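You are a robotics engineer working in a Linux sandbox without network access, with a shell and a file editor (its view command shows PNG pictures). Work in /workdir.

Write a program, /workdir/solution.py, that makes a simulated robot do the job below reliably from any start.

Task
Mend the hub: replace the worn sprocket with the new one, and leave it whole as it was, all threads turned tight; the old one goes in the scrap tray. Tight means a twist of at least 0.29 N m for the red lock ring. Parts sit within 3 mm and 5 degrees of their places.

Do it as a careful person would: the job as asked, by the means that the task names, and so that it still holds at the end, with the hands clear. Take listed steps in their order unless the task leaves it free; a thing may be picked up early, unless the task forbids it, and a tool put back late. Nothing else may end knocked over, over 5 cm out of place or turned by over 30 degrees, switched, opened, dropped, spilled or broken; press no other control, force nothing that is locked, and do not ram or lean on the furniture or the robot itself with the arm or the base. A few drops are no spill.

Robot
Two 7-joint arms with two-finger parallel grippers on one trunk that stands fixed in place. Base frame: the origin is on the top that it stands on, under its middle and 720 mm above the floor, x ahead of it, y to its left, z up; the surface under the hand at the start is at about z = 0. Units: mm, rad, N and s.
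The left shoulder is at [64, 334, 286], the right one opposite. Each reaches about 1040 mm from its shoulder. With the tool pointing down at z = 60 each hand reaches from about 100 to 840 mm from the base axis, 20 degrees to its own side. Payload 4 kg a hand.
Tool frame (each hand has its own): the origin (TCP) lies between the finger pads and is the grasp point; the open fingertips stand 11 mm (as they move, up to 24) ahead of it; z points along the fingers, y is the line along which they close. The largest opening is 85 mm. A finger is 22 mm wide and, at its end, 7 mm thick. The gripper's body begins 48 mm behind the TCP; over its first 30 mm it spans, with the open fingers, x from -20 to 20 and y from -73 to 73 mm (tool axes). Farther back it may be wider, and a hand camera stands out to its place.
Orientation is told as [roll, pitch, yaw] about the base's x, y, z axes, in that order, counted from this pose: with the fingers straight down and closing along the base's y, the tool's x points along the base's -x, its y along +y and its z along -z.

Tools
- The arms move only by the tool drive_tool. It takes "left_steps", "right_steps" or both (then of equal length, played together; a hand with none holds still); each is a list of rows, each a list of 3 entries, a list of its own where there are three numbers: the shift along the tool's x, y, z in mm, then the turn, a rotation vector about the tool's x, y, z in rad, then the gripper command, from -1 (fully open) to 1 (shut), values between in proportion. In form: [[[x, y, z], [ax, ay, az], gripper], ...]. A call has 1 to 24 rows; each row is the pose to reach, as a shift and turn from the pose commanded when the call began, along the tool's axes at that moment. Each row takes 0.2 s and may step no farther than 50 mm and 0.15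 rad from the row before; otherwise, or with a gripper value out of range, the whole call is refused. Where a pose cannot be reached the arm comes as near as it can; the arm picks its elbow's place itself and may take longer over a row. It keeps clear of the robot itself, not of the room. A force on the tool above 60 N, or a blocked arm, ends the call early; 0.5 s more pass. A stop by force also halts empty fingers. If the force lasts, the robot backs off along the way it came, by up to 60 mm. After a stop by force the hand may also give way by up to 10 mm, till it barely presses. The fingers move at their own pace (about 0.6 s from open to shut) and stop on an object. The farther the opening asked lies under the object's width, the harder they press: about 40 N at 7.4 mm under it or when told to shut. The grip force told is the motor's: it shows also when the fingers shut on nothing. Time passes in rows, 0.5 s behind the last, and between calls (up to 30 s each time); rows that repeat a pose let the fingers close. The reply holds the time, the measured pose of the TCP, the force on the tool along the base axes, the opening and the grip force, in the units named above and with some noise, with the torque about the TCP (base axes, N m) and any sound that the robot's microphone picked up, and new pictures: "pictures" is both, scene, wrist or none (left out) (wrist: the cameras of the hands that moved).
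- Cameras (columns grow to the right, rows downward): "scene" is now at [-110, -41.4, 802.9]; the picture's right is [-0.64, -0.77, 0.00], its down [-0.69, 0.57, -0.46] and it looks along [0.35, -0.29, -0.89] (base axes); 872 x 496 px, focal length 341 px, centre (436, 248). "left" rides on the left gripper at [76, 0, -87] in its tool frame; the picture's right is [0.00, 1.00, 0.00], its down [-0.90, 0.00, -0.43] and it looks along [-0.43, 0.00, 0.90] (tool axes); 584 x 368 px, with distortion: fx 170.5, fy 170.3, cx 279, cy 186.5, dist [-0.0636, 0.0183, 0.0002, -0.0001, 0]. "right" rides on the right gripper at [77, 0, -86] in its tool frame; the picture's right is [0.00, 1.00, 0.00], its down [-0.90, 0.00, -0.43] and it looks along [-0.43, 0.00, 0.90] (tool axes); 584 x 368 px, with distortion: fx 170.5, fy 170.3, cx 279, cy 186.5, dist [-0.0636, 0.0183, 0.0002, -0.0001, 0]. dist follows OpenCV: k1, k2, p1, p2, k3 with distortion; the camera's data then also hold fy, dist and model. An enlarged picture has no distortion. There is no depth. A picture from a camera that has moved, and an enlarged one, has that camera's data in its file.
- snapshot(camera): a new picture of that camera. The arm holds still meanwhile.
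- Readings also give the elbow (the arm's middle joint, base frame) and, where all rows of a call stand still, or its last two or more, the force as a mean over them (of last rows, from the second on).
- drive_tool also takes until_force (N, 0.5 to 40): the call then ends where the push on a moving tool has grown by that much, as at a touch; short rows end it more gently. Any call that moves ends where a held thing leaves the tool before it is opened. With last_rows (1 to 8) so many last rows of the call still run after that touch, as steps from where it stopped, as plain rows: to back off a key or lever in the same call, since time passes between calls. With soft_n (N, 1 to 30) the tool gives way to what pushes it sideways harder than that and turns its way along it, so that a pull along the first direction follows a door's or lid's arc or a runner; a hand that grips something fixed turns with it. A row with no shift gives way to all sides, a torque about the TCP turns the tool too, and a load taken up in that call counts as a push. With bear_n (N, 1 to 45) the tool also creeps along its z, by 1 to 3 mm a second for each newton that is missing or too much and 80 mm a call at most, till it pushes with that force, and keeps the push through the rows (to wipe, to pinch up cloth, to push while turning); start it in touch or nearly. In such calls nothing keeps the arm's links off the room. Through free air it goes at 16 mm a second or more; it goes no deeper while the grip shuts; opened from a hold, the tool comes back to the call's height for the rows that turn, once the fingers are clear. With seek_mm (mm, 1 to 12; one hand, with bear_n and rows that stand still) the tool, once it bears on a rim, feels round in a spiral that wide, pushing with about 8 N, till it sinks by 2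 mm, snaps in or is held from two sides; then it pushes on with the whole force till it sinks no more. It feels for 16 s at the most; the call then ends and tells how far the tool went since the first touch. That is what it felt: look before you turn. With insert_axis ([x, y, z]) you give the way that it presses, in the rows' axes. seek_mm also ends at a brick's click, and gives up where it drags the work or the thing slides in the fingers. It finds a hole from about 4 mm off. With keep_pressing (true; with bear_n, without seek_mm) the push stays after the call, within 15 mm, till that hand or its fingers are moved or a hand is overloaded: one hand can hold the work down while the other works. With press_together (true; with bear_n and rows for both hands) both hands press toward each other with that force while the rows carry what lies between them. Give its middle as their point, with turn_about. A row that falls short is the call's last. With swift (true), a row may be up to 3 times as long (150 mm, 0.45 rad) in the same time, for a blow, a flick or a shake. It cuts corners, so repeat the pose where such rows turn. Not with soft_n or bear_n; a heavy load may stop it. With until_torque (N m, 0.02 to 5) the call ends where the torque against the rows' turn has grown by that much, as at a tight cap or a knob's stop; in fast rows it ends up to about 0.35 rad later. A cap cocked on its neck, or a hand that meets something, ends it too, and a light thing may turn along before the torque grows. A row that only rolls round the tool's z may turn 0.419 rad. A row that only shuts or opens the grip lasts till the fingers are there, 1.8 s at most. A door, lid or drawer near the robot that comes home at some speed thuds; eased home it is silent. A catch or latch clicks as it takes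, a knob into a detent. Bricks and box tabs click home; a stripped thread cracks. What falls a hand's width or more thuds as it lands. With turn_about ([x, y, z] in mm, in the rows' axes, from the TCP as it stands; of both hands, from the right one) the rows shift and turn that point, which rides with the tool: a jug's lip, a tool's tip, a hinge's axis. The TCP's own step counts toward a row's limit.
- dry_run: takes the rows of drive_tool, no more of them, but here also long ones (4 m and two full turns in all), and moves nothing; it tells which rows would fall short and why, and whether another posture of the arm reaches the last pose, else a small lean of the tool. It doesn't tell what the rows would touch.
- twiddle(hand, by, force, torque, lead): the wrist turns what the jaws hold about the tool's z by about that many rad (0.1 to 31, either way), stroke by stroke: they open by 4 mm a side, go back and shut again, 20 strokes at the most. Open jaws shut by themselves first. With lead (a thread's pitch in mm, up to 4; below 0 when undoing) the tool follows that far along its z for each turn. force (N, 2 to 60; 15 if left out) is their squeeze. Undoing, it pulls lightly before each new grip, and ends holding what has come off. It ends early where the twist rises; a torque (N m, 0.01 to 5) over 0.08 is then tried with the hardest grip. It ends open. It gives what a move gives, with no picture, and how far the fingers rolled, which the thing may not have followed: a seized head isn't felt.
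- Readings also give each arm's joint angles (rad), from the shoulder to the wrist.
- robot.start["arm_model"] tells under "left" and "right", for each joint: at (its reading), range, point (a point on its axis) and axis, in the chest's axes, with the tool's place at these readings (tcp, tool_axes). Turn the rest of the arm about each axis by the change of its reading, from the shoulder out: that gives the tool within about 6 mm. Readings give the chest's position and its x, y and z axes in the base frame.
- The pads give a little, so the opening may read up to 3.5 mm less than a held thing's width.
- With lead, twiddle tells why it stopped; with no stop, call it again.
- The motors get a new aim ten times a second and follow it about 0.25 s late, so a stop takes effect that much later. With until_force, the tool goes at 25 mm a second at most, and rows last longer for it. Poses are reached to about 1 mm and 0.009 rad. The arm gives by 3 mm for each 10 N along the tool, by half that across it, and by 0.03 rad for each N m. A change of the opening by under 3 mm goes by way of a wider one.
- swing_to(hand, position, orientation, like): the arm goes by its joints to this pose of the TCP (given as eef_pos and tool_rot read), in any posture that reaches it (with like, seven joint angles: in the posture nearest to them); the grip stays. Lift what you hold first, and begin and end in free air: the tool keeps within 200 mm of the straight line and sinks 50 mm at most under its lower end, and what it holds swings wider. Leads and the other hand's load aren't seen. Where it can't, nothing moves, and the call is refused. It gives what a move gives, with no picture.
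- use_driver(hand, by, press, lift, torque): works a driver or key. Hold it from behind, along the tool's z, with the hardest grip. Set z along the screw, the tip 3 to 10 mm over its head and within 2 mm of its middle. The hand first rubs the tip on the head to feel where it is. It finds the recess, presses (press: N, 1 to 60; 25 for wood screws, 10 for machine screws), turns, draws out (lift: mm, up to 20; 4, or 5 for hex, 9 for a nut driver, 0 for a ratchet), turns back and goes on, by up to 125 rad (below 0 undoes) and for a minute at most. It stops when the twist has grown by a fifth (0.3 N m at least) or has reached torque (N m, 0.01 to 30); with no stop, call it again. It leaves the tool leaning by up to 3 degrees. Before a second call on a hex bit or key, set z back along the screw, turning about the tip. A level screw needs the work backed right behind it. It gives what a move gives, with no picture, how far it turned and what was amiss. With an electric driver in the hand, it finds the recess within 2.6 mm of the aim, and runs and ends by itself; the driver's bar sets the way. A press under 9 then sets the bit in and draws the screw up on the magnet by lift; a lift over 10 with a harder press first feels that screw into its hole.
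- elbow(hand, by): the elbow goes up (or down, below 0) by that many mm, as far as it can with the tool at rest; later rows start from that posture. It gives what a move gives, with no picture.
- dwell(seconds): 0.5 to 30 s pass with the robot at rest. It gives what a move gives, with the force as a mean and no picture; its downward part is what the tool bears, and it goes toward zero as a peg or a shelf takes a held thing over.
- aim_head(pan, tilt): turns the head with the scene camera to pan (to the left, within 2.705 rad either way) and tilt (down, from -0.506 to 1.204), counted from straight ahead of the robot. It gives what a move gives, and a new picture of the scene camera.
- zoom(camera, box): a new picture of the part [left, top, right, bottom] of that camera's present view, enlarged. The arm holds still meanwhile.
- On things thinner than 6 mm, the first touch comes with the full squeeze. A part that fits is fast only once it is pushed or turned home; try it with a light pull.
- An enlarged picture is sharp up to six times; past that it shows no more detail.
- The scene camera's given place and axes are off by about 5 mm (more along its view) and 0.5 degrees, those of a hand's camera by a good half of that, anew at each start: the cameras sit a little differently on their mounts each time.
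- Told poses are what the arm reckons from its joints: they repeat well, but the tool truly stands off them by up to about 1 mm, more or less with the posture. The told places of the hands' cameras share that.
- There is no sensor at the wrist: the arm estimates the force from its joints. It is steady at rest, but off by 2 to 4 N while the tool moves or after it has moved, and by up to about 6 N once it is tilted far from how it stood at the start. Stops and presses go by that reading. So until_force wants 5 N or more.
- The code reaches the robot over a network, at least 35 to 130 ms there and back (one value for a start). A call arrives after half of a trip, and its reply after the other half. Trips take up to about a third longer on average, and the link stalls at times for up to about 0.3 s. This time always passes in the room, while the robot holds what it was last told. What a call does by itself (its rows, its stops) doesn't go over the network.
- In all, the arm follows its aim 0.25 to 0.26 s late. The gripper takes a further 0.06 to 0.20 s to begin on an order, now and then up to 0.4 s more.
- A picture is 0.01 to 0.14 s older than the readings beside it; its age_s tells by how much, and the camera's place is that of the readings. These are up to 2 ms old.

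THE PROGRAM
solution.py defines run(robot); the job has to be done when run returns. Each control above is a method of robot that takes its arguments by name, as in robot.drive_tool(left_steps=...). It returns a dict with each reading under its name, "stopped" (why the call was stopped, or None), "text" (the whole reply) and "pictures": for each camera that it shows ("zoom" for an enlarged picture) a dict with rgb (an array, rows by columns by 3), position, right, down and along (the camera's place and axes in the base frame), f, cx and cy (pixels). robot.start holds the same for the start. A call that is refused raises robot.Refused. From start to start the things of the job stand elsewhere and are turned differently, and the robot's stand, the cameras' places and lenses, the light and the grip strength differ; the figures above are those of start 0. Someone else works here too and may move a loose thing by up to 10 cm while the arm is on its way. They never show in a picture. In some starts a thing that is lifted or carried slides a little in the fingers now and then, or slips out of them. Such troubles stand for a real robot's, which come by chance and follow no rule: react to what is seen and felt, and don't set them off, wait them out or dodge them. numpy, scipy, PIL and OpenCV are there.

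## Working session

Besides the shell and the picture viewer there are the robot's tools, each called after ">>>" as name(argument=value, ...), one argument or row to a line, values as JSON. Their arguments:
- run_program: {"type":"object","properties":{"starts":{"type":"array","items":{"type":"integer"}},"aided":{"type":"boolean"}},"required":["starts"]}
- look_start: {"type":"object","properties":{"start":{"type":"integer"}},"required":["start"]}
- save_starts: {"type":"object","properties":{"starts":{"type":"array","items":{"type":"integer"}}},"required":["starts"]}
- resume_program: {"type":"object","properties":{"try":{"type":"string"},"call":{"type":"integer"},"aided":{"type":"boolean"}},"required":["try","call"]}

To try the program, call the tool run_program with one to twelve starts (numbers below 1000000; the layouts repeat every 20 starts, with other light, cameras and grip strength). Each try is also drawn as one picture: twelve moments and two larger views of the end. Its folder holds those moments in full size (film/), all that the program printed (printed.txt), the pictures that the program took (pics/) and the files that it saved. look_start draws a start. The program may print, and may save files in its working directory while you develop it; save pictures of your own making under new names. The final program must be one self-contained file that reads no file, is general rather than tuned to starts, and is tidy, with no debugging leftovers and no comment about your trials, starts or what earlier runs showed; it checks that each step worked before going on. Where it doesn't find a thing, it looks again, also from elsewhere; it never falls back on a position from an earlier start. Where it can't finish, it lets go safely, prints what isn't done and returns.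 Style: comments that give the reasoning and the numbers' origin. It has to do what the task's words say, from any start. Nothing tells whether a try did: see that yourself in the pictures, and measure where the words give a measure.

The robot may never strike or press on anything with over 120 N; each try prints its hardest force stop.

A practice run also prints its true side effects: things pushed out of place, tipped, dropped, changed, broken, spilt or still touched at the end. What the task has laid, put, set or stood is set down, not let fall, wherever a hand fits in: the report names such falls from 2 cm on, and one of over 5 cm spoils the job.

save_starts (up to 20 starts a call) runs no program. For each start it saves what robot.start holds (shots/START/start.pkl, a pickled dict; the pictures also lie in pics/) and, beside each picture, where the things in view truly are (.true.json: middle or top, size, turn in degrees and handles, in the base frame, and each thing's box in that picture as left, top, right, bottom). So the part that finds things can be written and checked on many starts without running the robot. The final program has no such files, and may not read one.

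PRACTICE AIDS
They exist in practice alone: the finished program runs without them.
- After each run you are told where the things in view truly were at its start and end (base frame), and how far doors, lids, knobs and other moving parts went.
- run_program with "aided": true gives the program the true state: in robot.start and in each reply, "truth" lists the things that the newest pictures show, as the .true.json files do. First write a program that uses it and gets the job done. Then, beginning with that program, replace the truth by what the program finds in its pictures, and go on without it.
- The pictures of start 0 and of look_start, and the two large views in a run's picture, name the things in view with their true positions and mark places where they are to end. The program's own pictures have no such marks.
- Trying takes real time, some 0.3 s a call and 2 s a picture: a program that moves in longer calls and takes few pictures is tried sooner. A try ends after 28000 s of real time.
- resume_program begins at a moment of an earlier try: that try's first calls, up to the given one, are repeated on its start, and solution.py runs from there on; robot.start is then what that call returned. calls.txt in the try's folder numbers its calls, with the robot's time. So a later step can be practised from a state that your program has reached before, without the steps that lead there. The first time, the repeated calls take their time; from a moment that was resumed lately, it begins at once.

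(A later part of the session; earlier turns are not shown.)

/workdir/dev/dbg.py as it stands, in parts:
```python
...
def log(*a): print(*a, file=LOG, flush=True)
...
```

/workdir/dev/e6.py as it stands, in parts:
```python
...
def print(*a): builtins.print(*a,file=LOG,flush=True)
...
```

>>> run_program(
  starts=[40,41,42,43,44,45,46,47,48,49,52,56],
  aided=true,
)

```text
start 40: the program ran to its end; ended at 120 s after 169 calls; force stops 0; side effects: none; picture: runs/013_start40/film.png
truly, at the start (base frame, mm): new sprocket middle [184.0, 47.0, 21.0], turned -129.0 degrees; black chain guard middle [260.0, -100.0, 67.0], turned -90.0 degrees; red lock ring middle [260.0, -100.0, 79.0], turned -90.0 degrees; worn sprocket middle [260.0, -100.0, 60.0], turned -90.0 degrees; scrap tray top [290.0, -330.0, 4.0], turned -90.0 degrees; scrap tray middle [290.0, -330.0, 13.0], turned -90.0 degrees; leaflet middle [669.0, -184.0, 133.0], turned -101.0 degrees
truly, at the end (base frame, mm): new sprocket middle [184.0, 47.0, 21.0], turned -129.0 degrees; black chain guard middle [260.0, -100.0, 67.0], turned -90.0 degrees; red lock ring middle [260.0, -100.0, 79.0], turned -111.0 degrees; worn sprocket middle [260.0, -100.0, 60.0], turned -90.0 degrees; scrap tray top [290.0, -330.0, 4.0], turned -90.0 degrees; sprocket rest middle [184.0, 47.0, 10.0], turned -129.0 degrees; scrap tray middle [290.0, -330.0, 13.0], turned -90.0 degrees; leaflet middle [669.0, -184.0, 133.0], turned -101.0 degrees

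start 41: the program ran to its end; ended at 116 s after 169 calls; force stops 0; side effects: none; picture: runs/013_start41/film.png
truly, at the start (base frame, mm): new sprocket middle [789.0, 250.0, 21.0], turned -158.0 degrees; black chain guard middle [600.0, 140.0, 67.0], turned 180.0 degrees; red lock ring middle [600.0, 140.0, 79.0], turned 180.0 degrees; worn sprocket middle [600.0, 140.0, 60.0], turned 180.0 degrees; scrap tray top [370.0, 110.0, 4.0], turned 180.0 degrees; leaflet middle [564.0, -268.0, 133.0], turned -169.0 degrees; scrap tray middle [370.0, 110.0, 13.0], turned 180.0 degrees
truly, at the end (base frame, mm): new sprocket middle [789.0, 250.0, 21.0], turned -158.0 degrees; black chain guard middle [600.0, 140.0, 67.0], turned 180.0 degrees; red lock ring middle [600.0, 140.0, 79.0], turned 166.0 degrees; worn sprocket middle [600.0, 140.0, 60.0], turned 180.0 degrees; scrap tray top [370.0, 110.0, 4.0], turned 180.0 degrees; sprocket rest middle [789.0, 250.0, 10.0], turned -158.0 degrees; scrap tray middle [370.0, 110.0, 13.0], turned 180.0 degrees; leaflet middle [564.0, -268.0, 133.0], turned -169.0 degrees

start 42: the program ran to its end; ended at 127 s after 169 calls; force stops 0; side effects: none; picture: runs/013_start42/film.png
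truly, at the start (base frame, mm): new sprocket middle [190.0, 85.0, 21.0], turned -77.0 degrees; black chain guard middle [210.0, -150.0, 67.0], turned -90.0 degrees; red lock ring middle [210.0, -150.0, 79.0], turned -90.0 degrees; worn sprocket middle [210.0, -150.0, 60.0], turned -90.0 degrees; scrap tray top [240.0, -380.0, 4.0], turned -90.0 degrees; leaflet middle [598.0, -260.0, 133.0], turned -74.0 degrees; scrap tray middle [240.0, -380.0, 13.0], turned -90.0 degrees
truly, at the end (base frame, mm): new sprocket middle [190.0, 85.0, 21.0], turned -77.0 degrees; black chain guard middle [210.0, -150.0, 67.0], turned -90.0 degrees; red lock ring middle [210.0, -150.0, 79.0], turned -105.0 degrees; worn sprocket middle [210.0, -150.0, 60.0], turned -90.0 degrees; scrap tray top [240.0, -380.0, 4.0], turned -90.0 degrees; scrap tray middle [240.0, -380.0, 13.0], turned -90.0 degrees; sprocket rest middle [190.0, 85.0, 10.0], turned -77.0 degrees; leaflet middle [598.0, -260.0, 133.0], turned -74.0 degrees

start 43: the program ran to its end; ended at 108 s after 168 calls; force stops 0; side effects: none; picture: runs/013_start43/film.png
truly, at the start (base frame, mm): new sprocket middle [341.0, 149.0, 21.0], turned -63.0 degrees; black chain guard middle [210.0, 50.0, 67.0], turned -90.0 degrees; red lock ring middle [210.0, 50.0, 79.0], turned -90.0 degrees; worn sprocket middle [210.0, 50.0, 60.0], turned -90.0 degrees; scrap tray top [240.0, -180.0, 4.0], turned -90.0 degrees; leaflet middle [616.0, -10.0, 133.0], turned -77.0 degrees; sprocket rest middle [341.0, 149.0, 10.0], turned -63.0 degrees; scrap tray middle [240.0, -180.0, 13.0], turned -90.0 degrees
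truly, at the end (base frame, mm): new sprocket middle [341.0, 149.0, 21.0], turned -63.0 degrees; black chain guard middle [210.0, 50.0, 67.0], turned -90.0 degrees; red lock ring middle [210.0, 50.0, 79.0], turned -106.0 degrees; worn sprocket middle [210.0, 50.0, 60.0], turned -90.0 degrees; scrap tray top [240.0, -180.0, 4.0], turned -90.0 degrees; sprocket rest middle [341.0, 149.0, 10.0], turned -63.0 degrees; scrap tray middle [240.0, -180.0, 13.0], turned -90.0 degrees; leaflet middle [616.0, -10.0, 133.0], turned -77.0 degrees

start 44: the program ran to its end; ended at 123 s after 169 calls; force stops 0; side effects: none; picture: runs/013_start44/film.png
truly, at the start (base frame, mm): new sprocket middle [347.0, 142.0, 21.0], turned -93.0 degrees; black chain guard middle [260.0, 0.0, 67.0], turned -90.0 degrees; red lock ring middle [260.0, 0.0, 79.0], turned -90.0 degrees; worn sprocket middle [260.0, 0.0, 60.0], turned -90.0 degrees; scrap tray top [290.0, -230.0, 4.0], turned -90.0 degrees; leaflet middle [552.0, 122.0, 133.0], turned -93.0 degrees; scrap tray middle [290.0, -230.0, 13.0], turned -90.0 degrees; sprocket rest middle [347.0, 142.0, 10.0], turned -93.0 degrees
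truly, at the end (base frame, mm): new sprocket middle [347.0, 142.0, 21.0], turned -93.0 degrees; black chain guard middle [260.0, 0.0, 67.0], turned -90.0 degrees; red lock ring middle [260.0, 0.0, 79.0], turned -105.0 degrees; worn sprocket middle [260.0, 0.0, 60.0], turned -90.0 degrees; scrap tray top [290.0, -230.0, 4.0], turned -90.0 degrees; sprocket rest middle [347.0, 142.0, 10.0], turned -93.0 degrees; scrap tray middle [290.0, -230.0, 13.0], turned -90.0 degrees; leaflet middle [552.0, 122.0, 133.0], turned -93.0 degrees

start 45: the program ran to its end; ended at 120 s after 168 calls; force stops 0; side effects: none; picture: runs/013_start45/film.png
truly, at the start (base frame, mm): new sprocket middle [374.0, 547.0, 21.0], turned -156.0 degrees; black chain guard middle [290.0, 347.0, 67.0], turned -135.0 degrees; red lock ring middle [290.0, 347.0, 79.0], turned -135.0 degrees; worn sprocket middle [290.0, 347.0, 60.0], turned -135.0 degrees; scrap tray top [148.0, 163.0, 4.0], turned -135.0 degrees; sprocket rest middle [374.0, 547.0, 10.0], turned -156.0 degrees; leaflet middle [539.0, 255.0, 133.0], turned -134.0 degrees; scrap tray middle [148.0, 163.0, 13.0], turned -135.0 degrees
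truly, at the end (base frame, mm): new sprocket middle [374.0, 547.0, 21.0], turned -156.0 degrees; black chain guard middle [290.0, 347.0, 67.0], turned -135.0 degrees; red lock ring middle [290.0, 347.0, 79.0], turned -150.0 degrees; worn sprocket middle [290.0, 347.0, 60.0], turned -135.0 degrees; scrap tray top [148.0, 163.0, 4.0], turned -135.0 degrees; sprocket rest middle [374.0, 547.0, 10.0], turned -156.0 degrees; scrap tray middle [148.0, 163.0, 13.0], turned -135.0 degrees; leaflet middle [539.0, 255.0, 133.0], turned -134.0 degrees

start 46: the program ran to its end; ended at 120 s after 170 calls; force stops 0; side effects: none; picture: runs/013_start46/film.png
truly, at the start (base frame, mm): new sprocket middle [842.0, 30.0, 21.0], turned 164.0 degrees; black chain guard middle [600.0, 140.0, 67.0], turned 180.0 degrees; red lock ring middle [600.0, 140.0, 79.0], turned 180.0 degrees; worn sprocket middle [600.0, 140.0, 60.0], turned 180.0 degrees; scrap tray top [370.0, 110.0, 4.0], turned 180.0 degrees; scrap tray middle [370.0, 110.0, 13.0], turned 180.0 degrees
truly, at the end (base frame, mm): new sprocket middle [842.0, 30.0, 21.0], turned 164.0 degrees; black chain guard middle [600.0, 140.0, 67.0], turned 180.0 degrees; red lock ring middle [600.0, 140.0, 79.0], turned 165.0 degrees; worn sprocket middle [600.0, 140.0, 60.0], turned 180.0 degrees; scrap tray top [370.0, 110.0, 4.0], turned 180.0 degrees; scrap tray middle [370.0, 110.0, 13.0], turned 180.0 degrees; sprocket rest middle [842.0, 30.0, 10.0], turned 164.0 degrees; leaflet middle [680.0, -265.0, 133.0], turned -169.0 degrees

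start 47: the program ran to its end; ended at 121 s after 169 calls; force stops 0; side effects: none; picture: runs/013_start47/film.png
truly, at the start (base frame, mm): new sprocket middle [729.0, 106.0, 21.0], turned 160.0 degrees; black chain guard middle [500.0, 90.0, 67.0], turned -180.0 degrees; red lock ring middle [500.0, 90.0, 79.0], turned -180.0 degrees; worn sprocket middle [500.0, 90.0, 60.0], turned -180.0 degrees; scrap tray top [270.0, 60.0, 4.0], turned -180.0 degrees; leaflet middle [548.0, -189.0, 133.0], turned -169.0 degrees; scrap tray middle [270.0, 60.0, 13.0], turned -180.0 degrees
truly, at the end (base frame, mm): new sprocket middle [729.0, 106.0, 21.0], turned 160.0 degrees; black chain guard middle [500.0, 90.0, 67.0], turned 180.0 degrees; red lock ring middle [500.0, 90.0, 79.0], turned 158.0 degrees; worn sprocket middle [500.0, 90.0, 60.0], turned 180.0 degrees; scrap tray top [270.0, 60.0, 4.0], turned -180.0 degrees; sprocket rest middle [729.0, 106.0, 10.0], turned 160.0 degrees; scrap tray middle [270.0, 60.0, 13.0], turned -180.0 degrees; leaflet middle [548.0, -189.0, 133.0], turned -169.0 degrees

start 48: the program ran to its end; ended at 119 s after 169 calls; force stops 0; side effects: none; picture: runs/013_start48/film.png
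truly, at the start (base frame, mm): new sprocket middle [182.0, 92.0, 21.0], turned -115.0 degrees; black chain guard middle [260.0, -100.0, 67.0], turned -90.0 degrees; red lock ring middle [260.0, -100.0, 79.0], turned -90.0 degrees; worn sprocket middle [260.0, -100.0, 60.0], turned -90.0 degrees; scrap tray top [290.0, -330.0, 4.0], turned -90.0 degrees; leaflet middle [648.0, -177.0, 133.0], turned -96.0 degrees; scrap tray middle [290.0, -330.0, 13.0], turned -90.0 degrees
truly, at the end (base frame, mm): new sprocket middle [182.0, 92.0, 21.0], turned -115.0 degrees; black chain guard middle [260.0, -100.0, 67.0], turned -90.0 degrees; red lock ring middle [260.0, -100.0, 79.0], turned -105.0 degrees; worn sprocket middle [260.0, -100.0, 60.0], turned -90.0 degrees; scrap tray top [290.0, -330.0, 4.0], turned -90.0 degrees; sprocket rest middle [182.0, 92.0, 10.0], turned -115.0 degrees; scrap tray middle [290.0, -330.0, 13.0], turned -90.0 degrees; leaflet middle [648.0, -177.0, 133.0], turned -96.0 degrees

start 49: the program ran to its end; ended at 125 s after 169 calls; force stops 0; side effects: none; picture: runs/013_start49/film.png
truly, at the start (base frame, mm): new sprocket middle [692.0, 169.0, 21.0], turned -143.0 degrees; black chain guard middle [550.0, 90.0, 67.0], turned -180.0 degrees; red lock ring middle [550.0, 90.0, 79.0], turned -180.0 degrees; worn sprocket middle [550.0, 90.0, 60.0], turned -180.0 degrees; scrap tray top [320.0, 60.0, 4.0], turned -180.0 degrees; leaflet middle [558.0, -236.0, 133.0], turned -167.0 degrees; scrap tray middle [320.0, 60.0, 13.0], turned -180.0 degrees; sprocket rest middle [692.0, 169.0, 10.0], turned -143.0 degrees
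truly, at the end (base frame, mm): new sprocket middle [692.0, 169.0, 21.0], turned -143.0 degrees; black chain guard middle [550.0, 90.0, 67.0], turned 180.0 degrees; red lock ring middle [550.0, 90.0, 79.0], turned 160.0 degrees; worn sprocket middle [550.0, 90.0, 60.0], turned 180.0 degrees; scrap tray top [320.0, 60.0, 4.0], turned -180.0 degrees; sprocket rest middle [692.0, 169.0, 10.0], turned -143.0 degrees; scrap tray middle [320.0, 60.0, 13.0], turned -180.0 degrees; leaflet middle [558.0, -236.0, 133.0], turned -167.0 degrees

start 52: the program ran to its end; ended at 119 s after 169 calls; force stops 0; side effects: none; picture: runs/013_start52/film.png
truly, at the start (base frame, mm): new sprocket middle [162.0, 81.0, 21.0], turned -104.0 degrees; black chain guard middle [210.0, -150.0, 67.0], turned -90.0 degrees; red lock ring middle [210.0, -150.0, 79.0], turned -90.0 degrees; worn sprocket middle [210.0, -150.0, 60.0], turned -90.0 degrees; scrap tray top [240.0, -380.0, 4.0], turned -90.0 degrees; leaflet middle [532.0, -246.0, 133.0], turned -97.0 degrees; scrap tray middle [240.0, -380.0, 13.0], turned -90.0 degrees
truly, at the end (base frame, mm): new sprocket middle [162.0, 81.0, 21.0], turned -104.0 degrees; black chain guard middle [210.0, -150.0, 67.0], turned -90.0 degrees; red lock ring middle [210.0, -150.0, 79.0], turned -106.0 degrees; worn sprocket middle [210.0, -150.0, 60.0], turned -90.0 degrees; scrap tray top [240.0, -380.0, 4.0], turned -90.0 degrees; scrap tray middle [240.0, -380.0, 13.0], turned -90.0 degrees; sprocket rest middle [162.0, 81.0, 10.0], turned -104.0 degrees; leaflet middle [532.0, -246.0, 133.0], turned -97.0 degrees

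start 56: the program ran to its end; ended at 137 s after 169 calls; force stops 0; side effects: none; picture: runs/013_start56/film.png
truly, at the start (base frame, mm): new sprocket middle [802.0, -28.0, 21.0], turned 164.0 degrees; black chain guard middle [600.0, 90.0, 67.0], turned 180.0 degrees; red lock ring middle [600.0, 90.0, 79.0], turned 180.0 degrees; worn sprocket middle [600.0, 90.0, 60.0], turned 180.0 degrees; scrap tray top [370.0, 60.0, 4.0], turned 180.0 degrees; scrap tray middle [370.0, 60.0, 13.0], turned 180.0 degrees; leaflet middle [704.0, -285.0, 133.0], turned 173.0 degrees
truly, at the end (base frame, mm): new sprocket middle [802.0, -28.0, 21.0], turned 164.0 degrees; black chain guard middle [600.0, 90.0, 67.0], turned 180.0 degrees; red lock ring middle [600.0, 90.0, 79.0], turned 160.0 degrees; worn sprocket middle [600.0, 90.0, 60.0], turned 180.0 degrees; scrap tray top [370.0, 60.0, 4.0], turned 180.0 degrees; scrap tray middle [370.0, 60.0, 13.0], turned 180.0 degrees; sprocket rest middle [802.0, -28.0, 10.0], turned 164.0 degrees; leaflet middle [704.0, -285.0, 133.0], turned 173.0 degrees
```

```bash
cd /workdir/runs; cat > ../dev/a1.py <<'E'
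import glob,re,numpy as np
import matplotlib
E
python3 - <<'E'
import glob,re,numpy as np
for f in sorted(glob.glob('013_*/log.txt')):
    L=[l.split() for l in open(f) if l.startswith('X ')]
    print(f, 'force',L[0][7], [l for l in open(f) if 'crack' in l or 'TROUB' in l or 'FAILED' in l][:2])
    tag=None; o=''
    for l in L:
        if l[1]!=tag: o+='\n   '+l[1]+':'; tag=l[1]
        o+=' %d'%(float(l[3])*100)+('/%s'%int(float(l[11])) if len(l)>11 else '')+('(%s)'%l[5][1:] if l[1]=='shut' else '')
    print(o.replace('\n   open',' | open').replace('\n   shut',' | shut').replace('\n   loose',' | loose').replace('\n   light',' | light'))
E
```

```text
013_start40/log.txt force 41.5 []
 | shut: -3/0(5.7)
   back: -5/1 26 5 12/5 7 -6 -15/9 -8 -8 12/13 | loose: 25/70 | light: -5/-13 | open: 0/-13 -2 -2 -2 -2 -4 | shut: -5/-13(4.7)
   fwd: -1/-13 61/-14 91/-14 83/-15 85/-16 104/-17 104/-18 103/-19 124/-20 114/-21 96/-22 122/-22 121/-22 102/-22 100/-22 91/-22 93/-22 85/-22 75/-23 68/-23 71/-23 55/-23 55/-23 50/-23 41/-23 38/-23 19/-23 11/-23 47/-23 67/-23 99/-23 100/-23 119/-23 121/-23 106/-23 91/-24 | open: -2/-24 | shut: -6/-24(5.7)
   back: -7/-24 -40/-24 -30/-24 -16/-24 -4/-24 -13/-23 -98/-23 -127/-23 -141/-23 -120/-22 -126/-22 -119/-22 -108/-22 -115/-22 -92/-21 -99/-21 | open: 0/-21
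013_start41/log.txt force 28.7 []
 | shut: 21/0(5.6)
   back: -17/1 -18 -11 -22/5 -14 -9 -20/9 -6 5 -13/13 | loose: -14/70 | light: 16/-8 | open: 8/-8 6 10 13 10 10 | shut: 1/-8(4.8)
   fwd: 16/-8 48/-10 66/-10 75/-11 59/-11 57/-11 63/-12 55/-12 52/-12 56/-12 50/-12 42/-12 24/-12 23/-12 24/-12 31/-12 12/-12 13/-12 -4/-12 -10/-12 19/-12 45/-12 72/-12 81/-13 81/-14 72/-14 66/-14 66/-14 53/-14 61/-14 49/-14 37/-14 41/-14 44/-15 24/-15 33/-15 | open: -10/-15 | shut: -7/-15(6.1)
   back: -48/-15 -41/-15 -51/-14 -41/-14 -43/-14 -28/-14 -38/-14 -28/-14 -9/-14 2/-14 1/-14 32/-14 -35/-14 -70/-14 -66/-14 -63/-14 | open: -6/-14
013_start42/log.txt force 25.5 []
 | shut: -6/0(5.7)
   back: -24/1 -8 -14 1/5 -7 -1 -3/9 -13 -6 -12/13 | loose: -12/70 | light: -7/-9 | open: -16/-9 -17 -17 -16 -17 -19 | shut: -2/-9(4.3)
   fwd: 52/-10 24/-11 66/-12 66/-12 66/-12 41/-12 45/-12 34/-12 48/-12 33/-12 28/-12 21/-12 15/-13 17/-13 26/-13 8/-13 11/-13 10/-13 -4/-13 -11/-13 -2/-13 31/-13 61/-13 74/-13 88/-14 71/-15 55/-15 36/-15 28/-15 30/-15 35/-15 27/-15 38/-15 18/-15 24/-15 23/-15 | open: -14/-15 | shut: 8/-15(6.1)
   back: -59/-15 -59/-15 -48/-15 -51/-15 -45/-15 -44/-15 -35/-15 -32/-15 -18/-15 -19/-15 -13/-15 -45/-15 -66/-15 -87/-15 -68/-15 -81/-15 | open: -5/-15
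013_start43/log.txt force 29.3 []
 | shut: 9/0(6.0)
   back: -12/1 -22 -15 4/5 -2 4 -5/9 1 5 2/13 | loose: -4/71 | light: 19/-10 | open: -12/-10 -16 -13 -16 -19 -17 | shut: -52/-10(4.4)
   fwd: 28/-10 79/-12 55/-13 97/-14 77/-15 83/-15 75/-15 61/-15 48/-15 48/-15 37/-15 36/-15 30/-15 23/-15 42/-15 44/-15 26/-15 14/-15 10/-15 8/-15 -20/-15 5/-15 6/-15 28/-15 71/-15 88/-15 100/-16 68/-16 72/-16 72/-16 64/-16 50/-16 56/-16 59/-16 56/-16 28/-16 | open: -1/-16 | shut: 3/-16(6.0)
   back: -37/-16 -40/-16 -38/-16 -34/-16 -42/-16 -37/-16 -12/-16 -13/-16 -16/-16 20/-16 18/-16 -34/-16 -82/-16 -84/-16 -69/-16 -79/-16 | open: 1/-16
013_start44/log.txt force 31.4 []
 | shut: -14/0(6.1)
   back: -10/1 1 5 20/5 7 7 14/9 6 13 16/13 | loose: -9/70 | light: 33/-8 | open: 20/-8 21 20 20 20 20 | shut: 21/-8(4.8)
   fwd: 50/-9 84/-10 85/-11 91/-12 94/-12 91/-13 84/-13 72/-13 63/-13 55/-13 53/-13 38/-13 34/-13 38/-13 40/-13 28/-13 30/-13 25/-13 4/-13 12/-13 10/-13 55/-13 75/-13 98/-13 105/-14 113/-15 109/-16 100/-16 94/-16 93/-16 85/-16 78/-16 69/-16 63/-16 57/-16 51/-16 | open: 6/-16 | shut: 8/-16(6.1)
   back: -41/-16 -34/-16 -25/-16 -13/-16 -21/-16 -21/-16 -11/-16 -9/-16 11/-16 9/-16 2/-16 -28/-16 -56/-16 -65/-16 -42/-16 -67/-15 | open: 4/-15
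013_start45/log.txt force 24.9 []
 | shut: 11/0(5.5)
   back: 9/1 -12 18 7/5 -1 1 6/9 0 -1 9/14 | loose: 5/70 | light: -5/-11 | open: 1/-11 0 1 1 2 2 | shut: 11/-11(4.0)
   fwd: 71/-11 85/-12 86/-12 88/-14 67/-14 71/-14 56/-14 56/-14 57/-14 61/-14 56/-14 48/-14 48/-14 44/-14 34/-14 40/-15 34/-15 33/-15 27/-15 25/-15 14/-15 16/-15 27/-15 66/-15 88/-15 81/-15 77/-15 74/-15 63/-15 65/-15 63/-15 60/-15 57/-15 51/-15 52/-15 44/-15 | open: 3/-15 | shut: 0/-15(6.0)
   back: -28/-15 -41/-15 -28/-15 -27/-15 -21/-15 -28/-15 -27/-15 -24/-15 -13/-15 -13/-15 -20/-15 -31/-15 -66/-15 -78/-15 -75/-15 -70/-15 | open: 2/-15
013_start46/log.txt force 27.8 []
 | shut: 31/0(6.2)
   back: -15/1 3 1 4/5 2 24 2/9 -2 -9 21/13 | loose: 3/70 | light: 25/-8 | open: 8/-8 7 11 8 6 5 | shut: 10/-8(5.0)
   fwd: 41/-9 38/-10 26/-11 95/-12 93/-12 56/-12 74/-12 66/-12 82/-12 72/-12 56/-12 43/-12 56/-12 49/-12 42/-12 39/-12 32/-12 12/-12 7/-12 11/-12 17/-12 55/-12 53/-12 69/-13 87/-14 85/-15 73/-15 81/-15 60/-15 59/-15 46/-15 66/-15 70/-15 50/-15 44/-15 55/-15 | open: 15/-15 | shut: -10/-15(6.2)
   back: -44/-15 -43/-15 -27/-15 -11/-15 -2/-15 -6/-15 -11/-15 -15/-15 -4/-15 16/-15 5/-15 -13/-15 -38/-15 -86/-15 -53/-15 -47/-15 | open: 15/-15
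013_start47/log.txt force 40.8 []
 | shut: 11/0(5.7)
   back: -1/1 6 -3 1/5 0 -4 4/9 18 3 6/13 | loose: -23/70 | light: -1/-14 | open: 2/-14 1 1 2 2 1 | shut: -10/-14(4.7)
   fwd: 27/-14 79/-14 90/-14 104/-15 112/-16 64/-17 115/-18 124/-19 113/-21 123/-22 114/-22 132/-22 118/-22 110/-22 106/-22 74/-23 89/-23 83/-23 76/-23 70/-23 69/-23 68/-23 61/-23 27/-23 28/-23 16/-23 3/-23 -56/-23 31/-23 76/-23 97/-23 126/-23 120/-23 113/-23 98/-23 100/-23 | open: 6/-24 | shut: 4/-24(5.7)
   back: -10/-24 -24/-24 -24/-23 -17/-23 -12/-23 -52/-23 -26/-23 -99/-23 -118/-23 -110/-23 -87/-23 -102/-23 -103/-23 -101/-23 -102/-23 -90/-22 | open: -10/-22
013_start48/log.txt force 26.4 []
 | shut: 4/0(6.1)
   back: -28/1 -22 -14 -12/5 -15 -6 1/9 -8 -12 -13/13 | loose: -13/70 | light: 36/-9 | open: 4/-9 1 2 2 1 1 | shut: 21/-9(4.3)
   fwd: 59/-9 38/-11 61/-12 82/-12 78/-12 48/-12 55/-12 46/-13 47/-13 60/-13 54/-13 26/-13 35/-13 38/-13 39/-13 21/-13 19/-13 13/-13 1/-13 1/-13 1/-13 8/-13 56/-13 78/-13 84/-14 97/-15 68/-15 71/-15 68/-16 56/-16 60/-16 56/-16 62/-16 56/-16 45/-16 30/-16 | open: -8/-16 | shut: 11/-16(6.1)
   back: -60/-16 -48/-16 -52/-16 -54/-16 -50/-16 -51/-16 -38/-16 -23/-16 -18/-16 -21/-16 -20/-16 -49/-16 -75/-16 -85/-15 -82/-15 -93/-15 | open: 3/-15
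013_start49/log.txt force 32.7 []
 | shut: 28/0(6.2)
   back: 1/1 2 8 18/5 7 18 6/10 15 19 16/14 | loose: 9/71 | light: 15/-11 | open: 13/-11 12 12 13 12 10 | shut: -35/-11(4.0)
   fwd: 82/-11 54/-12 56/-14 46/-15 80/-16 53/-17 80/-18 121/-19 115/-19 111/-19 99/-19 94/-19 90/-19 83/-19 78/-19 74/-19 76/-19 74/-19 59/-19 53/-19 45/-19 35/-19 28/-19 19/-20 5/-20 -17/-20 25/-20 97/-20 108/-20 102/-20 105/-20 100/-20 74/-20 84/-20 74/-20 70/-20 | open: 2/-20 | shut: 38/-20(6.2)
   back: -40/-20 -45/-20 -33/-20 -25/-20 -21/-20 -5/-20 4/-20 1/-20 -44/-20 -70/-20 -102/-20 -78/-20 -77/-20 -38/-20 -63/-20 -68/-20 | open: 18/-20
013_start52/log.txt force 38.2 []
 | shut: 8/0(6.0)
   back: -11/1 -31 -13 -9/5 -1 -2 -5/9 9 -16 -11/13 | loose: -19/70 | light: 10/-9 | open: -9/-9 -8 -8 -8 -9 -11 | shut: 30/-9(4.5)
   fwd: -7/-10 59/-11 72/-13 42/-14 87/-15 76/-16 92/-16 88/-16 57/-16 65/-16 65/-17 62/-17 56/-17 56/-17 47/-17 32/-17 32/-17 19/-17 13/-17 10/-17 -4/-17 -3/-17 -11/-17 9/-17 41/-17 71/-17 86/-17 97/-18 91/-18 69/-18 71/-19 75/-19 61/-19 63/-19 62/-19 49/-19 | open: -17/-19 | shut: 16/-19(6.0)
   back: -39/-19 -59/-19 -36/-19 -32/-19 -25/-19 -31/-19 -9/-19 -2/-19 -30/-19 -64/-19 -80/-19 -95/-19 -117/-18 -96/-16 -104/-16 -100/-16 | open: -10/-16
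013_start56/log.txt force 41.6 []
 | shut: 3/0(5.6)
   back: -28/1 -7 1 -4/5 -2 -4 -19/9 -13 -20 -18/13 | loose: -15/70 | light: -13/-13 | open: -4/-13 -7 -10 -8 -7 -10 | shut: -30/-13(4.2)
   fwd: 22/-13 69/-13 94/-13 86/-14 102/-16 101/-17 69/-18 62/-19 78/-20 121/-21 112/-21 109/-21 85/-21 89/-21 94/-21 70/-21 78/-21 44/-21 68/-21 67/-21 45/-21 35/-21 37/-21 31/-21 32/-21 4/-21 3/-21 12/-21 59/-21 92/-21 125/-22 106/-22 112/-22 112/-22 86/-22 100/-22 | open: 4/-22 | shut: 4/-22(5.6)
   back: -44/-22 -38/-22 -21/-22 -20/-22 -23/-22 -24/-22 -45/-22 -75/-22 -62/-22 -124/-21 -103/-21 -67/-21 -105/-21 -105/-21 -103/-21 -94/-20 | open: -18/-20
```

```bash
cd /workdir/runs; sed -n 1,48p 013_start44/log.txt | cut -c1-190; grep -h "measure\|calibrate\|  fit" 013_start*/log.txt | cut -c1-150 | awk '{printf "%s\n",$0}' | grep -v "measure left\|measure right" | head -150
```

```text
   #1 4.6 drive 20 l [298.1, 227.2, 479.9] [-0.002, -0.001, 0.002] F [0.6, -1.8, 1.2] Tz 0.04 w 85.1 0.1 [-0.23 -0.11 -0.52  1.39 -0.06  1.84  2.83]  
   #2 snapshot scene
   #3 zoom scene
  fit chain guard [258.8   5.1  67.6] yaw 30.2 tilt [ 0.1 -0.2] share 0.75 rival 0.37
measure scene chain guard [257.1   5.   71. ] yaw 30.2 tilt [0. 0.] ERR [-2.9  5.  -0.5] yaw 0.2 true tilt 0
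   #4 snapshot scene
   #5 zoom scene
  fit new sprocket [346.  147.3  19.5] yaw 27.1 tilt [ 0.2 -0.2] share 0.92 rival 0.00
measure scene new sprocket [344.  146.6  23. ] yaw 27.1 tilt [0. 0.] ERR [-3.   4.6  0. ] yaw 0.1 true tilt 0
   #6 snapshot scene
   #7 zoom scene
  fit scrap tray [ 282.2 -222.2   25. ] yaw 0.3 tilt [0. 0.] share 0.41 rival 0.00
measure scene scrap tray [ 282.2 -222.2   25. ] yaw 0.3 tilt [0. 0.] 
travel [257.09   4.97 201.  ] 2 [ 1.03  0.29  0.    1.88  0.    0.97 -2.6 ]
   #8 23.1 swing 0 l [257.0, 4.5, 200.9] [0.003, -0.004, -1.569] F [0.2, 1.1, 1.3] Tz 0.07 w 85.1 0.1 [ 1.02  0.29  0.    1.88  0.    0.96 -2.6 ]  
   #9 23.9 drive 1 l [257.5, 5.7, 201.1] [-0.004, 0.005, -1.569] F [0.6, 1.0, 1.2] Tz 0.15 w 85.1 0.1   
      e [0.4 0.7 0.1] [4. 5. 2.]
   #10 zoom left
  fit chain guard [261.3   0.8  69.7] yaw 29.9 tilt [0.1 0.1] share 0.72 rival 0.44
measure left chain guard [261.3   1.3  71. ] yaw 29.9 tilt [0. 0.] ERR [ 1.3  1.3 -0.5] yaw -0.1 true tilt 0
   #11 zoom left
   #12 26.4 drive 5 l [257.3, 5.8, 201.0] [-0.002, -0.003, 2.719] F [-0.6, -0.2, 2.1] Tz 0.2 w 85.1 0.0   
      e [ 0.2  0.8 -0. ] [ 2. -3. -3.]
   #13 zoom left
   #14 28.9 drive 5 l [257.2, 5.4, 201.3] [0.007, 0.005, 0.717] F [-0.2, 0.3, 1.3] Tz 0.16 w 85.1 0.1   
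      e [0.1 0.4 0.3] [-7.  5. -1.]
   #15 zoom left
  fit chain guard [261.2   0.8  69.7] yaw 29.9 tilt [0.1 0. ] share 0.72 rival 0.46
  fit chain guard [259.9   0.5  69.5] yaw 29.9 tilt [ 0.  -0.1] share 0.70 rival 0.44
  fit chain guard [259.9   1.9  69.4] yaw 29.9 tilt [-0.3 -0.1] share 0.77 rival 0.49
calibrate left [-1.11  1.01 -1.38  0.14  0.07  0.01] [260.4   1.1  71. ] yaw 30.0 tilt [0. 0.] ERR [ 0.4  1.1 -0.5] yaw -0.0 true tilt 0
travel [260.4    1.05 260.  ] 2 [ 1.02  0.37  0.    1.93  0.    0.84 -2.07]
   #16 30.6 drive 2 l [256.8, 5.4, 260.5] [0.004, 0.004, 0.721] F [-0.2, 1.4, 0.2] Tz 0.01 w 85.1 0.1   
      e [-0.3  0.4  0.8] [-4.  4. -5.]
   #17 34.9 swing 0 l [207.0, 29.9, 195.1] [-0.229, -0.297, 2.32] F [-0.1, -0.2, 1.5] Tz 0.19 w 85.1 0.0 [ 0.61  0.65 -0.96  1.71  0.5   1.46 -0.87]  
   #18 39.2 swing 0 l [260.0, 1.5, 259.8] [0.0, 0.0, -2.096] F [0.0, -0.6, 0.5] Tz 0.0 w 85.1 0.1 [ 1.    0.23 -0.02  1.75  0.    1.16 -2.07]  
   #19 40.4 drive 3 l [261.3, 0.8, 160.2] [-0.002, 0.0, -2.098] F [-1.1, 1.2, 1.6] Tz 0.05 w 85.1 0.1   
      e [ 0.9 -0.3  0.2] [2. 0. 3.]
   #20 41.5 drive 2 l [260.8, 0.8, 160.3] [-0.001, 0.0, -2.096] F [-1.0, 1.6, 0.7] Tz 0.03 w 66.4 0.0   
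      e [ 0.4 -0.3  0.3] [1. 0. 1.]
   #21 42.3 drive 1 l [260.9, 0.9, 135.8] [-0.003, 0.0, -2.096] F [-0.1, 0.1, 2.4] Tz 0.04 w 66.4 0.0   
      e [ 0.5 -0.2 -0.2] [3. 0. 1.]
   #22 zoom left
  fit chain guard [260.2   1.1  71.2] yaw 30.0 tilt [-0.1 -0. ] share 0.62 rival 0.39
measure left chain guard [260.1   1.   71. ] yaw 30.0 tilt [0. 0.] ERR [ 0.1  1.  -0.5] yaw -0.0 true tilt 0
   #23 43.5 drive 2 l [260.3, 0.3, 111.8] [-0.001, 0.0, -2.096] F [0.6, 0.3, 3.2] Tz 0.04 w 66.4 0.1   
      e [ 0.2 -0.7 -0.2] [1. 0. 1.]
   #24 45.1 drive 5 l [260.3, 0.4, 96.0] [-0.001, 0.0, -2.096] F [-1.0, 0.2, 4.0] Tz 0.05 w 66.4 0.0   
  fit chain guard [ 253.6 -102.1   68. ] yaw 29.5 tilt [0.5 0.1] share 0.72 rival 0.35
measure scene chain guard [ 252.2 -101.7   71. ] yaw 29.5 tilt [0. 0.] ERR [-7.8 -1.7 -0.5] yaw -0.5 true tilt 0
  fit new sprocket [178.9  45.3  21.3] yaw 50.9 tilt [-1.8 -0.9] share 0.66 rival 0.00
measure scene new sprocket [178.3  45.1  23. ] yaw 50.9 tilt [0. 0.] ERR [-5.7 -1.9  0. ] yaw -0.1 true tilt 0
  fit scrap tray [ 275.7 -329.4   25. ] yaw -0.4 tilt [0. 0.] share 0.65 rival 0.00
measure scene scrap tray [ 275.7 -329.4   25. ] yaw -0.4 tilt [0. 0.] 
  fit chain guard [ 263.3 -101.7   69.5] yaw 30.3 tilt [-0.2  0.1] share 0.67 rival 0.46
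  fit chain guard [ 263.3 -101.6   69.4] yaw 30.3 tilt [-0.2  0.1] share 0.67 rival 0.47
  fit chain guard [ 257.4 -103.8   69.3] yaw 30.2 tilt [0.1 0.2] share 0.71 rival 0.41
  fit chain guard [258.  -97.8  68.9] yaw 30.3 tilt [ 0.  -0.3] share 0.68 rival 0.39
calibrate left [-2.58  1.47 -1.15 -0.07 -0.22 -0.01] [ 259.7 -100.9   71. ] yaw 30.2 tilt [0. 0.] ERR [-0.3 -0.9 -0.5] yaw 0.2 true tilt 0
  fit chain guard [ 259.7 -100.6   71.2] yaw 30.2 tilt [-0. -0.] share 0.62 rival 0.35
  fit chain guard [599.8 144.1  61.1] yaw -0.2 tilt [ 0.3 -0.3] share 0.73 rival 0.35
measure scene chain guard [590.4 142.6  71. ] yaw -0.2 tilt [0. 0.] ERR [-9.6  2.6 -0.5] yaw -0.2 true tilt 0
  fit new sprocket [790.4 254.4  11.7] yaw 22.2 tilt [ 0.3 -0.2] share 0.96 rival 0.00
measure scene new sprocket [777.6 251.2  23. ] yaw 22.2 tilt [0. 0.] ERR [-11.4   1.2   0. ] yaw 0.2 true tilt 0
  fit scrap tray [360.9 114.6  25. ] yaw -0.3 tilt [0. 0.] share 0.39 rival 0.00
measure scene scrap tray [360.9 114.6  25. ] yaw -0.3 tilt [0. 0.] 
  fit chain guard [600.8 137.4  71.3] yaw -0.1 tilt [0.  0.2] share 0.72 rival 0.44
  fit chain guard [600.8 137.5  71.4] yaw -0.1 tilt [0.1 0.1] share 0.73 rival 0.43
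  fit chain guard [598.9 141.2  71.1] yaw -0.1 tilt [ 0.1 -0.1] share 0.72 rival 0.41
  fit chain guard [603.2 141.2  71.2] yaw -0.0 tilt [0.1 0. ] share 0.70 rival 0.39
calibrate left [ 1.52 -1.71 -0.63  0.05 -0.   -0.01] [601.1 139.9  71. ] yaw -0.1 tilt [0. 0.] ERR [ 1.1 -0.1 -0.5] yaw -0.1 true tilt 0
  fit chain guard [600.9 140.2  70.9] yaw -0.0 tilt [0.1 0.1] share 0.68 rival 0.44
  fit chain guard [ 210.9 -147.4   67.3] yaw 29.5 tilt [-0.4 -0.2] share 0.74 rival 0.42
measure scene chain guard [ 209.3 -146.8   71. ] yaw 29.5 tilt [0. 0.] ERR [-0.7  3.2 -0.5] yaw -0.5 true tilt 0
  fit new sprocket [194.   87.9  19.5] yaw 42.2 tilt [-0.3 -0.2] share 0.96 rival 0.00
measure scene new sprocket [192.7  87.3  23. ] yaw 42.2 tilt [0. 0.] ERR [2.7 2.3 0. ] yaw -0.8 true tilt 0
  fit scrap tray [ 235.8 -373.6   25. ] yaw -0.8 tilt [0. 0.] share 0.42 rival 0.00
measure scene scrap tray [ 235.8 -373.6   25. ] yaw -0.8 tilt [0. 0.] 
  fit chain guard [ 210.  -151.1   75.1] yaw 30.2 tilt [-0.5  0.1] share 0.67 rival 0.43
  fit chain guard [ 210.  -151.2   75.3] yaw 30.2 tilt [-0.5  0. ] share 0.68 rival 0.44
  fit chain guard [ 208.6 -150.6   75.3] yaw 30.1 tilt [0.2 0.4] share 0.75 rival 0.45
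  fit chain guard [ 209.7 -149.8   75.1] yaw 30.2 tilt [ 0.2 -0.4] share 0.76 rival 0.49
calibrate left [ 1.09 -2.95  3.61 -0.21 -0.46 -0.02] [ 209.4 -150.5   71. ] yaw 30.0 tilt [0. 0.] ERR [-0.6 -0.5 -0.5] yaw -0.0 true tilt 0
  fit chain guard [ 209.7 -150.2   71. ] yaw 30.0 tilt [0.1 0.1] share 0.63 rival 0.35
  fit chain guard [212.7  60.4  79.1] yaw 29.8 tilt [-0.2 -0.5] share 0.75 rival 0.33
measure scene chain guard [216.3  61.3  71. ] yaw 29.8 tilt [0. 0.] ERR [ 6.3 11.3 -0.5] yaw -0.2 true tilt 0
  fit new sprocket [344.8 159.5  31.7] yaw 56.9 tilt [-0.1 -0.4] share 0.93 rival 0.00
measure scene new sprocket [349.9 161.5  23. ] yaw 56.9 tilt [0. 0.] ERR [ 8.9 12.5  0. ] yaw -0.1 true tilt 0
  fit scrap tray [ 239.4 -170.8   25. ] yaw -0.3 tilt [0. 0.] share 0.57 rival 0.00
measure scene scrap tray [ 239.4 -170.8   25. ] yaw -0.3 tilt [0. 0.] 
  fit chain guard [206.6  49.2  67.6] yaw 30.0 tilt [0.2 0.1] share 0.73 rival 0.41
  fit chain guard [206.6  49.2  67.6] yaw 30.0 tilt [0.2 0.1] share 0.73 rival 0.39
  fit chain guard [208.5  52.8  68. ] yaw 30.0 tilt [ 0.2 -0.1] share 0.68 rival 0.41
  fit chain guard [210.8  49.   68. ] yaw 30.0 tilt [-0.1  0.4] share 0.67 rival 0.39
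calibrate right [ 0.08  2.76 -1.86 -0.19 -0.08 -0.01] [208.6  50.1  71. ] yaw 30.0 tilt [0. 0.] ERR [-1.4  0.1 -0.5] yaw -0.0 true tilt 0
  fit chain guard [208.4  50.2  71. ] yaw 30.0 tilt [-0.   0.1] share 0.61 rival 0.32
  fit chain guard [258.8   5.1  67.6] yaw 30.2 tilt [ 0.1 -0.2] share 0.75 rival 0.37
measure scene chain guard [257.1   5.   71. ] yaw 30.2 tilt [0. 0.] ERR [-2.9  5.  -0.5] yaw 0.2 true tilt 0
  fit new sprocket [346.  147.3  19.5] yaw 27.1 tilt [ 0.2 -0.2] share 0.92 rival 0.00
measure scene new sprocket [344.  146.6  23. ] yaw 27.1 tilt [0. 0.] ERR [-3.   4.6  0. ] yaw 0.1 true tilt 0
  fit scrap tray [ 282.2 -222.2   25. ] yaw 0.3 tilt [0. 0.] share 0.41 rival 0.00
measure scene scrap tray [ 282.2 -222.2   25. ] yaw 0.3 tilt [0. 0.] 
  fit chain guard [261.3   0.8  69.7] yaw 29.9 tilt [0.1 0.1] share 0.72 rival 0.44
  fit chain guard [261.2   0.8  69.7] yaw 29.9 tilt [0.1 0. ] share 0.72 rival 0.46
  fit chain guard [259.9   0.5  69.5] yaw 29.9 tilt [ 0.  -0.1] share 0.70 rival 0.44
  fit chain guard [259.9   1.9  69.4] yaw 29.9 tilt [-0.3 -0.1] share 0.77 rival 0.49
calibrate left [-1.11  1.01 -1.38  0.14  0.07  0.01] [260.4   1.1  71. ] yaw 30.0 tilt [0. 0.] ERR [ 0.4  1.1 -0.5] yaw -0.0 true tilt 0
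  fit chain guard [260.2   1.1  71.2] yaw 30.0 tilt [-0.1 -0. ] share 0.62 rival 0.39
  fit chain guard [282.7 352.3  75.6] yaw 45.1 tilt [-0.  -0.4] share 0.71 rival 0.33
measure scene chain guard [285.2 354.3  71. ] yaw 45.1 tilt [0. 0.] ERR [-4.8  7.3 -0.5] yaw 0.1 true tilt 0
  fit new sprocket [366.8 553.8  28. ] yaw 23.7 tilt [ 0.  -0.3] share 0.94 rival 0.00
measure scene new sprocket [369.9 557.1  23. ] yaw 23.7 tilt [0. 0.] ERR [-4.1 10.1  0. ] yaw -0.3 true tilt 0
  fit scrap tray [140.2 166.6  25. ] yaw 45.1 tilt [0. 0.] share 0.60 rival 0.00
measure scene scrap tray [140.2 166.6  25. ] yaw 45.1 tilt [0. 0.] 
  fit chain guard [289.5 344.3  72.8] yaw 45.2 tilt [ 0.5 -0.2] share 0.70 rival 0.41
  fit chain guard [289.5 344.2  72.8] yaw 45.2 tilt [ 0.4 -0.1] share 0.70 rival 0.43
  fit chain guard [287.4 349.3  72.8] yaw 45.3 tilt [-0.2  0. ] share 0.71 rival 0.42
  fit chain guard [292.1 348.8  72.5] yaw 45.2 tilt [0.1 0.2] share 0.76 rival 0.39
calibrate left [-0.94 -3.67  0.29 -0.08  0.16 -0.01] [289.7 347.3  71. ] yaw 45.3 tilt [0. 0.] ERR [-0.3  0.3 -0.5] yaw 0.3 true tilt 0
  fit chain guard [289.9 347.2  71.2] yaw 45.3 tilt [0.3 0. ] share 0.64 rival 0.41
  fit chain guard [605.4 130.2  67.4] yaw -0.2 tilt [-0.1  0.3] share 0.76 rival 0.36
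measure scene chain guard [602.1 129.6  71. ] yaw -0.2 tilt [0. 0.] ERR [  2.1 -10.4  -0.5] yaw -0.2 true tilt 0
  fit new sprocket [847.5  19.4  19.5] yaw 43.8 tilt [0.  0.3] share 0.96 rival 0.00
measure scene new sprocket [843.3  19.4  23. ] yaw 43.8 tilt [0. 0.] ERR [  1.3 -10.6   0. ] yaw -0.2 true tilt 0
  fit scrap tray [371.4 100.6  25. ] yaw -0.1 tilt [0. 0.] share 0.40 rival 0.00
measure scene scrap tray [371.4 100.6  25. ] yaw -0.1 tilt [0. 0.] 
  fit chain guard [596.1 141.1  75.9] yaw -0.0 tilt [-0.1  0.4] share 0.77 rival 0.39
  fit chain guard [596.1 141.1  75.8] yaw -0.1 tilt [-0.1  0.4] share 0.77 rival 0.46
  fit chain guard [601.7 143.   75.8] yaw -0.0 tilt [ 0.1 -0.2] share 0.71 rival 0.43
  fit chain guard [601.3 137.3  76.2] yaw 0.0 tilt [-0.3 -0.1] share 0.69 rival 0.40
calibrate left [2.01 1.1  5.59 0.28 0.15 0.01] [599.6 140.3  71. ] yaw 0.0 tilt [0. 0.] ERR [-0.4  0.3 -0.5] yaw 0.0 true tilt 0
  fit chain guard [599.6 140.4  70.6] yaw 0.1 tilt [-0.1 -0.1] share 0.68 rival 0.35
  fit chain guard [501.9  95.7  71.3] yaw 0.0 tilt [ 0.2 -0.5] share 0.74 rival 0.33
measure scene chain guard [502.1  95.7  71. ] yaw 0.0 tilt [0. 0.] ERR [ 2.1  5.7 -0.5] yaw 0.0 true tilt 0
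  fit new sprocket [731.5 112.4  21.4] yaw 40.0 tilt [ 0.3 -0.5] share 0.97 rival 0.00
measure scene new sprocket [729.9 112.1  23. ] yaw 40.0 tilt [0. 0.] ERR [0.9 6.1 0. ] yaw 0.0 true tilt 0
  fit scrap tray [266.8  65.7  25. ] yaw -0.0 tilt [0. 0.] share 0.60 rival 0.00
measure scene scrap tray [266.8  65.7  25. ] yaw -0.0 tilt [0. 0.] 
  fit chain guard [505.3  93.2  69.6] yaw 0.1 tilt [ 0.2 -0.5] share 0.73 rival 0.45
  fit chain guard [505.4  93.2  69.6] yaw 0.1 tilt [ 0.2 -0.5] share 0.72 rival 0.44
  fit chain guard [500.8  85.5  69.9] yaw 0.1 tilt [-0.7  0.1] share 0.71 rival 0.40
  fit chain guard [495.3  93.3  69.4] yaw 0.1 tilt [0.4 0.7] share 0.70 rival 0.44
calibrate left [-5.   -2.34 -1.73 -0.63 -0.12  0.01] [500.5  90.9  71. ] yaw 0.0 tilt [0. 0.] ERR [ 0.5  0.9 -0.5] yaw 0.0 true tilt 0
  fit chain guard [500.1  90.9  71.1] yaw 0.0 tilt [-0.1  0. ] share 0.69 rival 0.37
  fit chain guard [ 262.6 -103.6   71.9] yaw 30.3 tilt [-0.3  0.2] share 0.74 rival 0.34
measure scene chain guard [ 263.  -103.7   71. ] yaw 30.3 tilt [0. 0.] ERR [ 3.  -3.7 -0.5] yaw 0.3 true tilt 0
  fit new sprocket [183.8  87.9  23.7] yaw 5.0 tilt [-2.5 -1. ] share 0.62 rival 0.00
measure scene new sprocket [184.1  88.   23. ] yaw 5.0 tilt [0. 0.] ERR [ 2.1 -4.   0. ] yaw -0.0 true tilt 0
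  fit scrap tray [ 294.6 -333.5   25. ] yaw 0.1 tilt [0. 0.] share 0.45 rival 0.00
measure scene scrap tray [ 294.6 -333.5   25. ] yaw 0.1 tilt [0. 0.] 
  fit chain guard [ 260.5 -101.2   67.2] yaw 30.1 tilt [-0.5 -0.1] share 0.65 rival 0.42
  fit chain guard [ 260.4 -101.2   67.2] yaw 30.0 tilt [-0.5 -0.2] share 0.65 rival 0.42
  fit chain guard [ 257.2 -100.7   67.4] yaw 29.9 tilt [-0.1  0.5] share 0.68 rival 0.36
  fit chain guard [259.  -98.   67.1] yaw 29.9 tilt [ 0.4 -0.2] share 0.71 rival 0.40
calibrate left [-0.88 -0.54 -3.78 -0.44 -0.24 -0.01] [259.  -99.9  71. ] yaw 29.9 tilt [0. 0.] ERR [-1.   0.1 -0.5] yaw -0.1 true tilt 0
  fit chain guard [259.2 -99.8  71.3] yaw 29.9 tilt [ 0. -0.] share 0.61 rival 0.36
  fit chain guard [553.6  94.9  72.1] yaw -0.2 tilt [-0.2 -0.4] share 0.78 rival 0.32
measure scene chain guard [554.6  95.   71. ] yaw -0.2 tilt [0. 0.] ERR [ 4.6  5.  -0.5] yaw -0.2 true tilt 0
  fit new sprocket [696.8 174.2  24.4] yaw 36.3 tilt [-0.1 -0.4] share 0.89 rival 0.00
measure scene new sprocket [698.2 174.5  23. ] yaw 36.3 tilt [0. 0.] ERR [6.2 5.5 0. ] yaw -0.7 true tilt 0
  fit scrap tray [317.1  66.   25. ] yaw -0.3 tilt [0. 0.] share 0.58 rival 0.00
measure scene scrap tray [317.1  66.   25. ] yaw -0.3 tilt [0. 0.] 
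  fit chain guard [551.2  88.3  67.7] yaw -0.3 tilt [ 0.1 -0.1] share 0.72 rival 0.44
  fit chain guard [551.5  88.4  67.7] yaw -0.2 tilt [ 0.1 -0.1] share 0.71 rival 0.44
  fit chain guard [548.8  87.8  67.6] yaw -0.1 tilt [-0.3 -0.2] share 0.68 rival 0.43
  fit chain guard [549.3  90.6  67.6] yaw -0.2 tilt [0.1 0.2] share 0.71 rival 0.43
calibrate left [-1.44 -0.64 -3.65 -0.22  0.09  0.01] [549.9  89.   71. ] yaw -0.2 tilt [0. 0.] ERR [-0.1 -1.  -0.5] yaw -0.2 true tilt 0
  fit chain guard [550.   89.   70.6] yaw -0.1 tilt [-0.1  0.2] share 0.65 rival 0.32
  fit chain guard [ 208.1 -155.3   74.8] yaw 30.1 tilt [0.1 0.2] share 0.72 rival 0.35
measure scene chain guard [ 209.8 -155.9   71. ] yaw 30.1 tilt [0. 0.] ERR [-0.2 -5.9 -0.5] yaw 0.1 true tilt 0
  fit new sprocket [159.4  76.   27.3] yaw 16.0 tilt [-1.6 -1.4] share 0.64 rival 0.00
measure scene new sprocket [160.9  76.6  23. ] yaw 16.0 tilt [0. 0.] ERR [-1.1 -4.4  0. ] yaw 0.0 true tilt 0
  fit scrap tray [ 239.8 -383.5   25. ] yaw -0.2 tilt [0. 0.] share 0.36 rival 0.00
measure scene scrap tray [ 239.8 -383.5   25. ] yaw -0.2 tilt [0. 0.] 
  fit chain guard [ 212.7 -149.1   75.1] yaw 30.1 tilt [-0.   0.3] share 0.68 rival 0.40
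  fit chain guard [ 212.8 -149.1   75.1] yaw 30.1 tilt [-0.   0.4] share 0.69 rival 0.42
  fit chain guard [ 209.6 -153.3   75.5] yaw 30.0 tilt [ 0.4 -0.3] share 0.71 rival 0.42
  fit chain guard [ 207.1 -149.    75.3] yaw 30.1 tilt [-0.3 -0.4] share 0.73 rival 0.42
calibrate left [-1.02  2.12  5.11  0.45 -0.22 -0.01] [ 209.8 -150.2   71. ] yaw 30.0 tilt [0. 0.] ERR [-0.2 -0.2 -0.5] yaw -0.0 true tilt 0
  fit chain guard [ 210.2 -150.5   71.1] yaw 30.0 tilt [-0.1 -0.1] share 0.60 rival 0.35
  fit chain guard [595.7  88.7  62.5] yaw -0.4 tilt [ 0.4 -0. ] share 0.77 rival 0.35
measure scene chain guard [588.1  87.5  71. ] yaw -0.4 tilt [0. 0.] ERR [-11.9  -2.5  -0.5] yaw -0.4 true tilt 0
  fit new sprocket [797.7 -30.9  12.4] yaw 43.8 tilt [ 0.5 -0. ] share 0.97 rival 0.00
measure scene new sprocket [786.1 -30.7  23. ] yaw 43.8 tilt [0. 0.] ERR [-15.9  -2.7   0. ] yaw -0.2 true tilt 0
  fit scrap tray [355.2  58.   25. ] yaw -0.5 tilt [0. 0.] share 0.41 rival 0.00
measure scene scrap tray [355.2  58.   25. ] yaw -0.5 tilt [0. 0.] 
  fit chain guard [602.   85.8  68.3] yaw 0.5 tilt [-0. -0.] share 0.71 rival 0.42
  fit chain guard [602.   85.7  68.4] yaw 0.5 tilt [-0.1  0. ] share 0.72 rival 0.42
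  fit chain guard [596.3  89.8  68.2] yaw 0.5 tilt [ 0.1 -0.2] share 0.72 rival 0.39
  fit chain guard [602.4  93.   68.8] yaw 0.5 tilt [ 0.  -0.1] share 0.68 rival 0.38
calibrate left [ 0.42 -2.1  -4.03  0.11  0.04 -0.  ] [600.4  89.6  71. ] yaw 0.5 tilt [0. 0.] ERR [ 0.4 -0.4 -0.5] yaw 0.5 true tilt 0
  fit chain guard [600.3  89.4  70.9] yaw 0.6 tilt [-0.1 -0.1] share 0.67 rival 0.36
```

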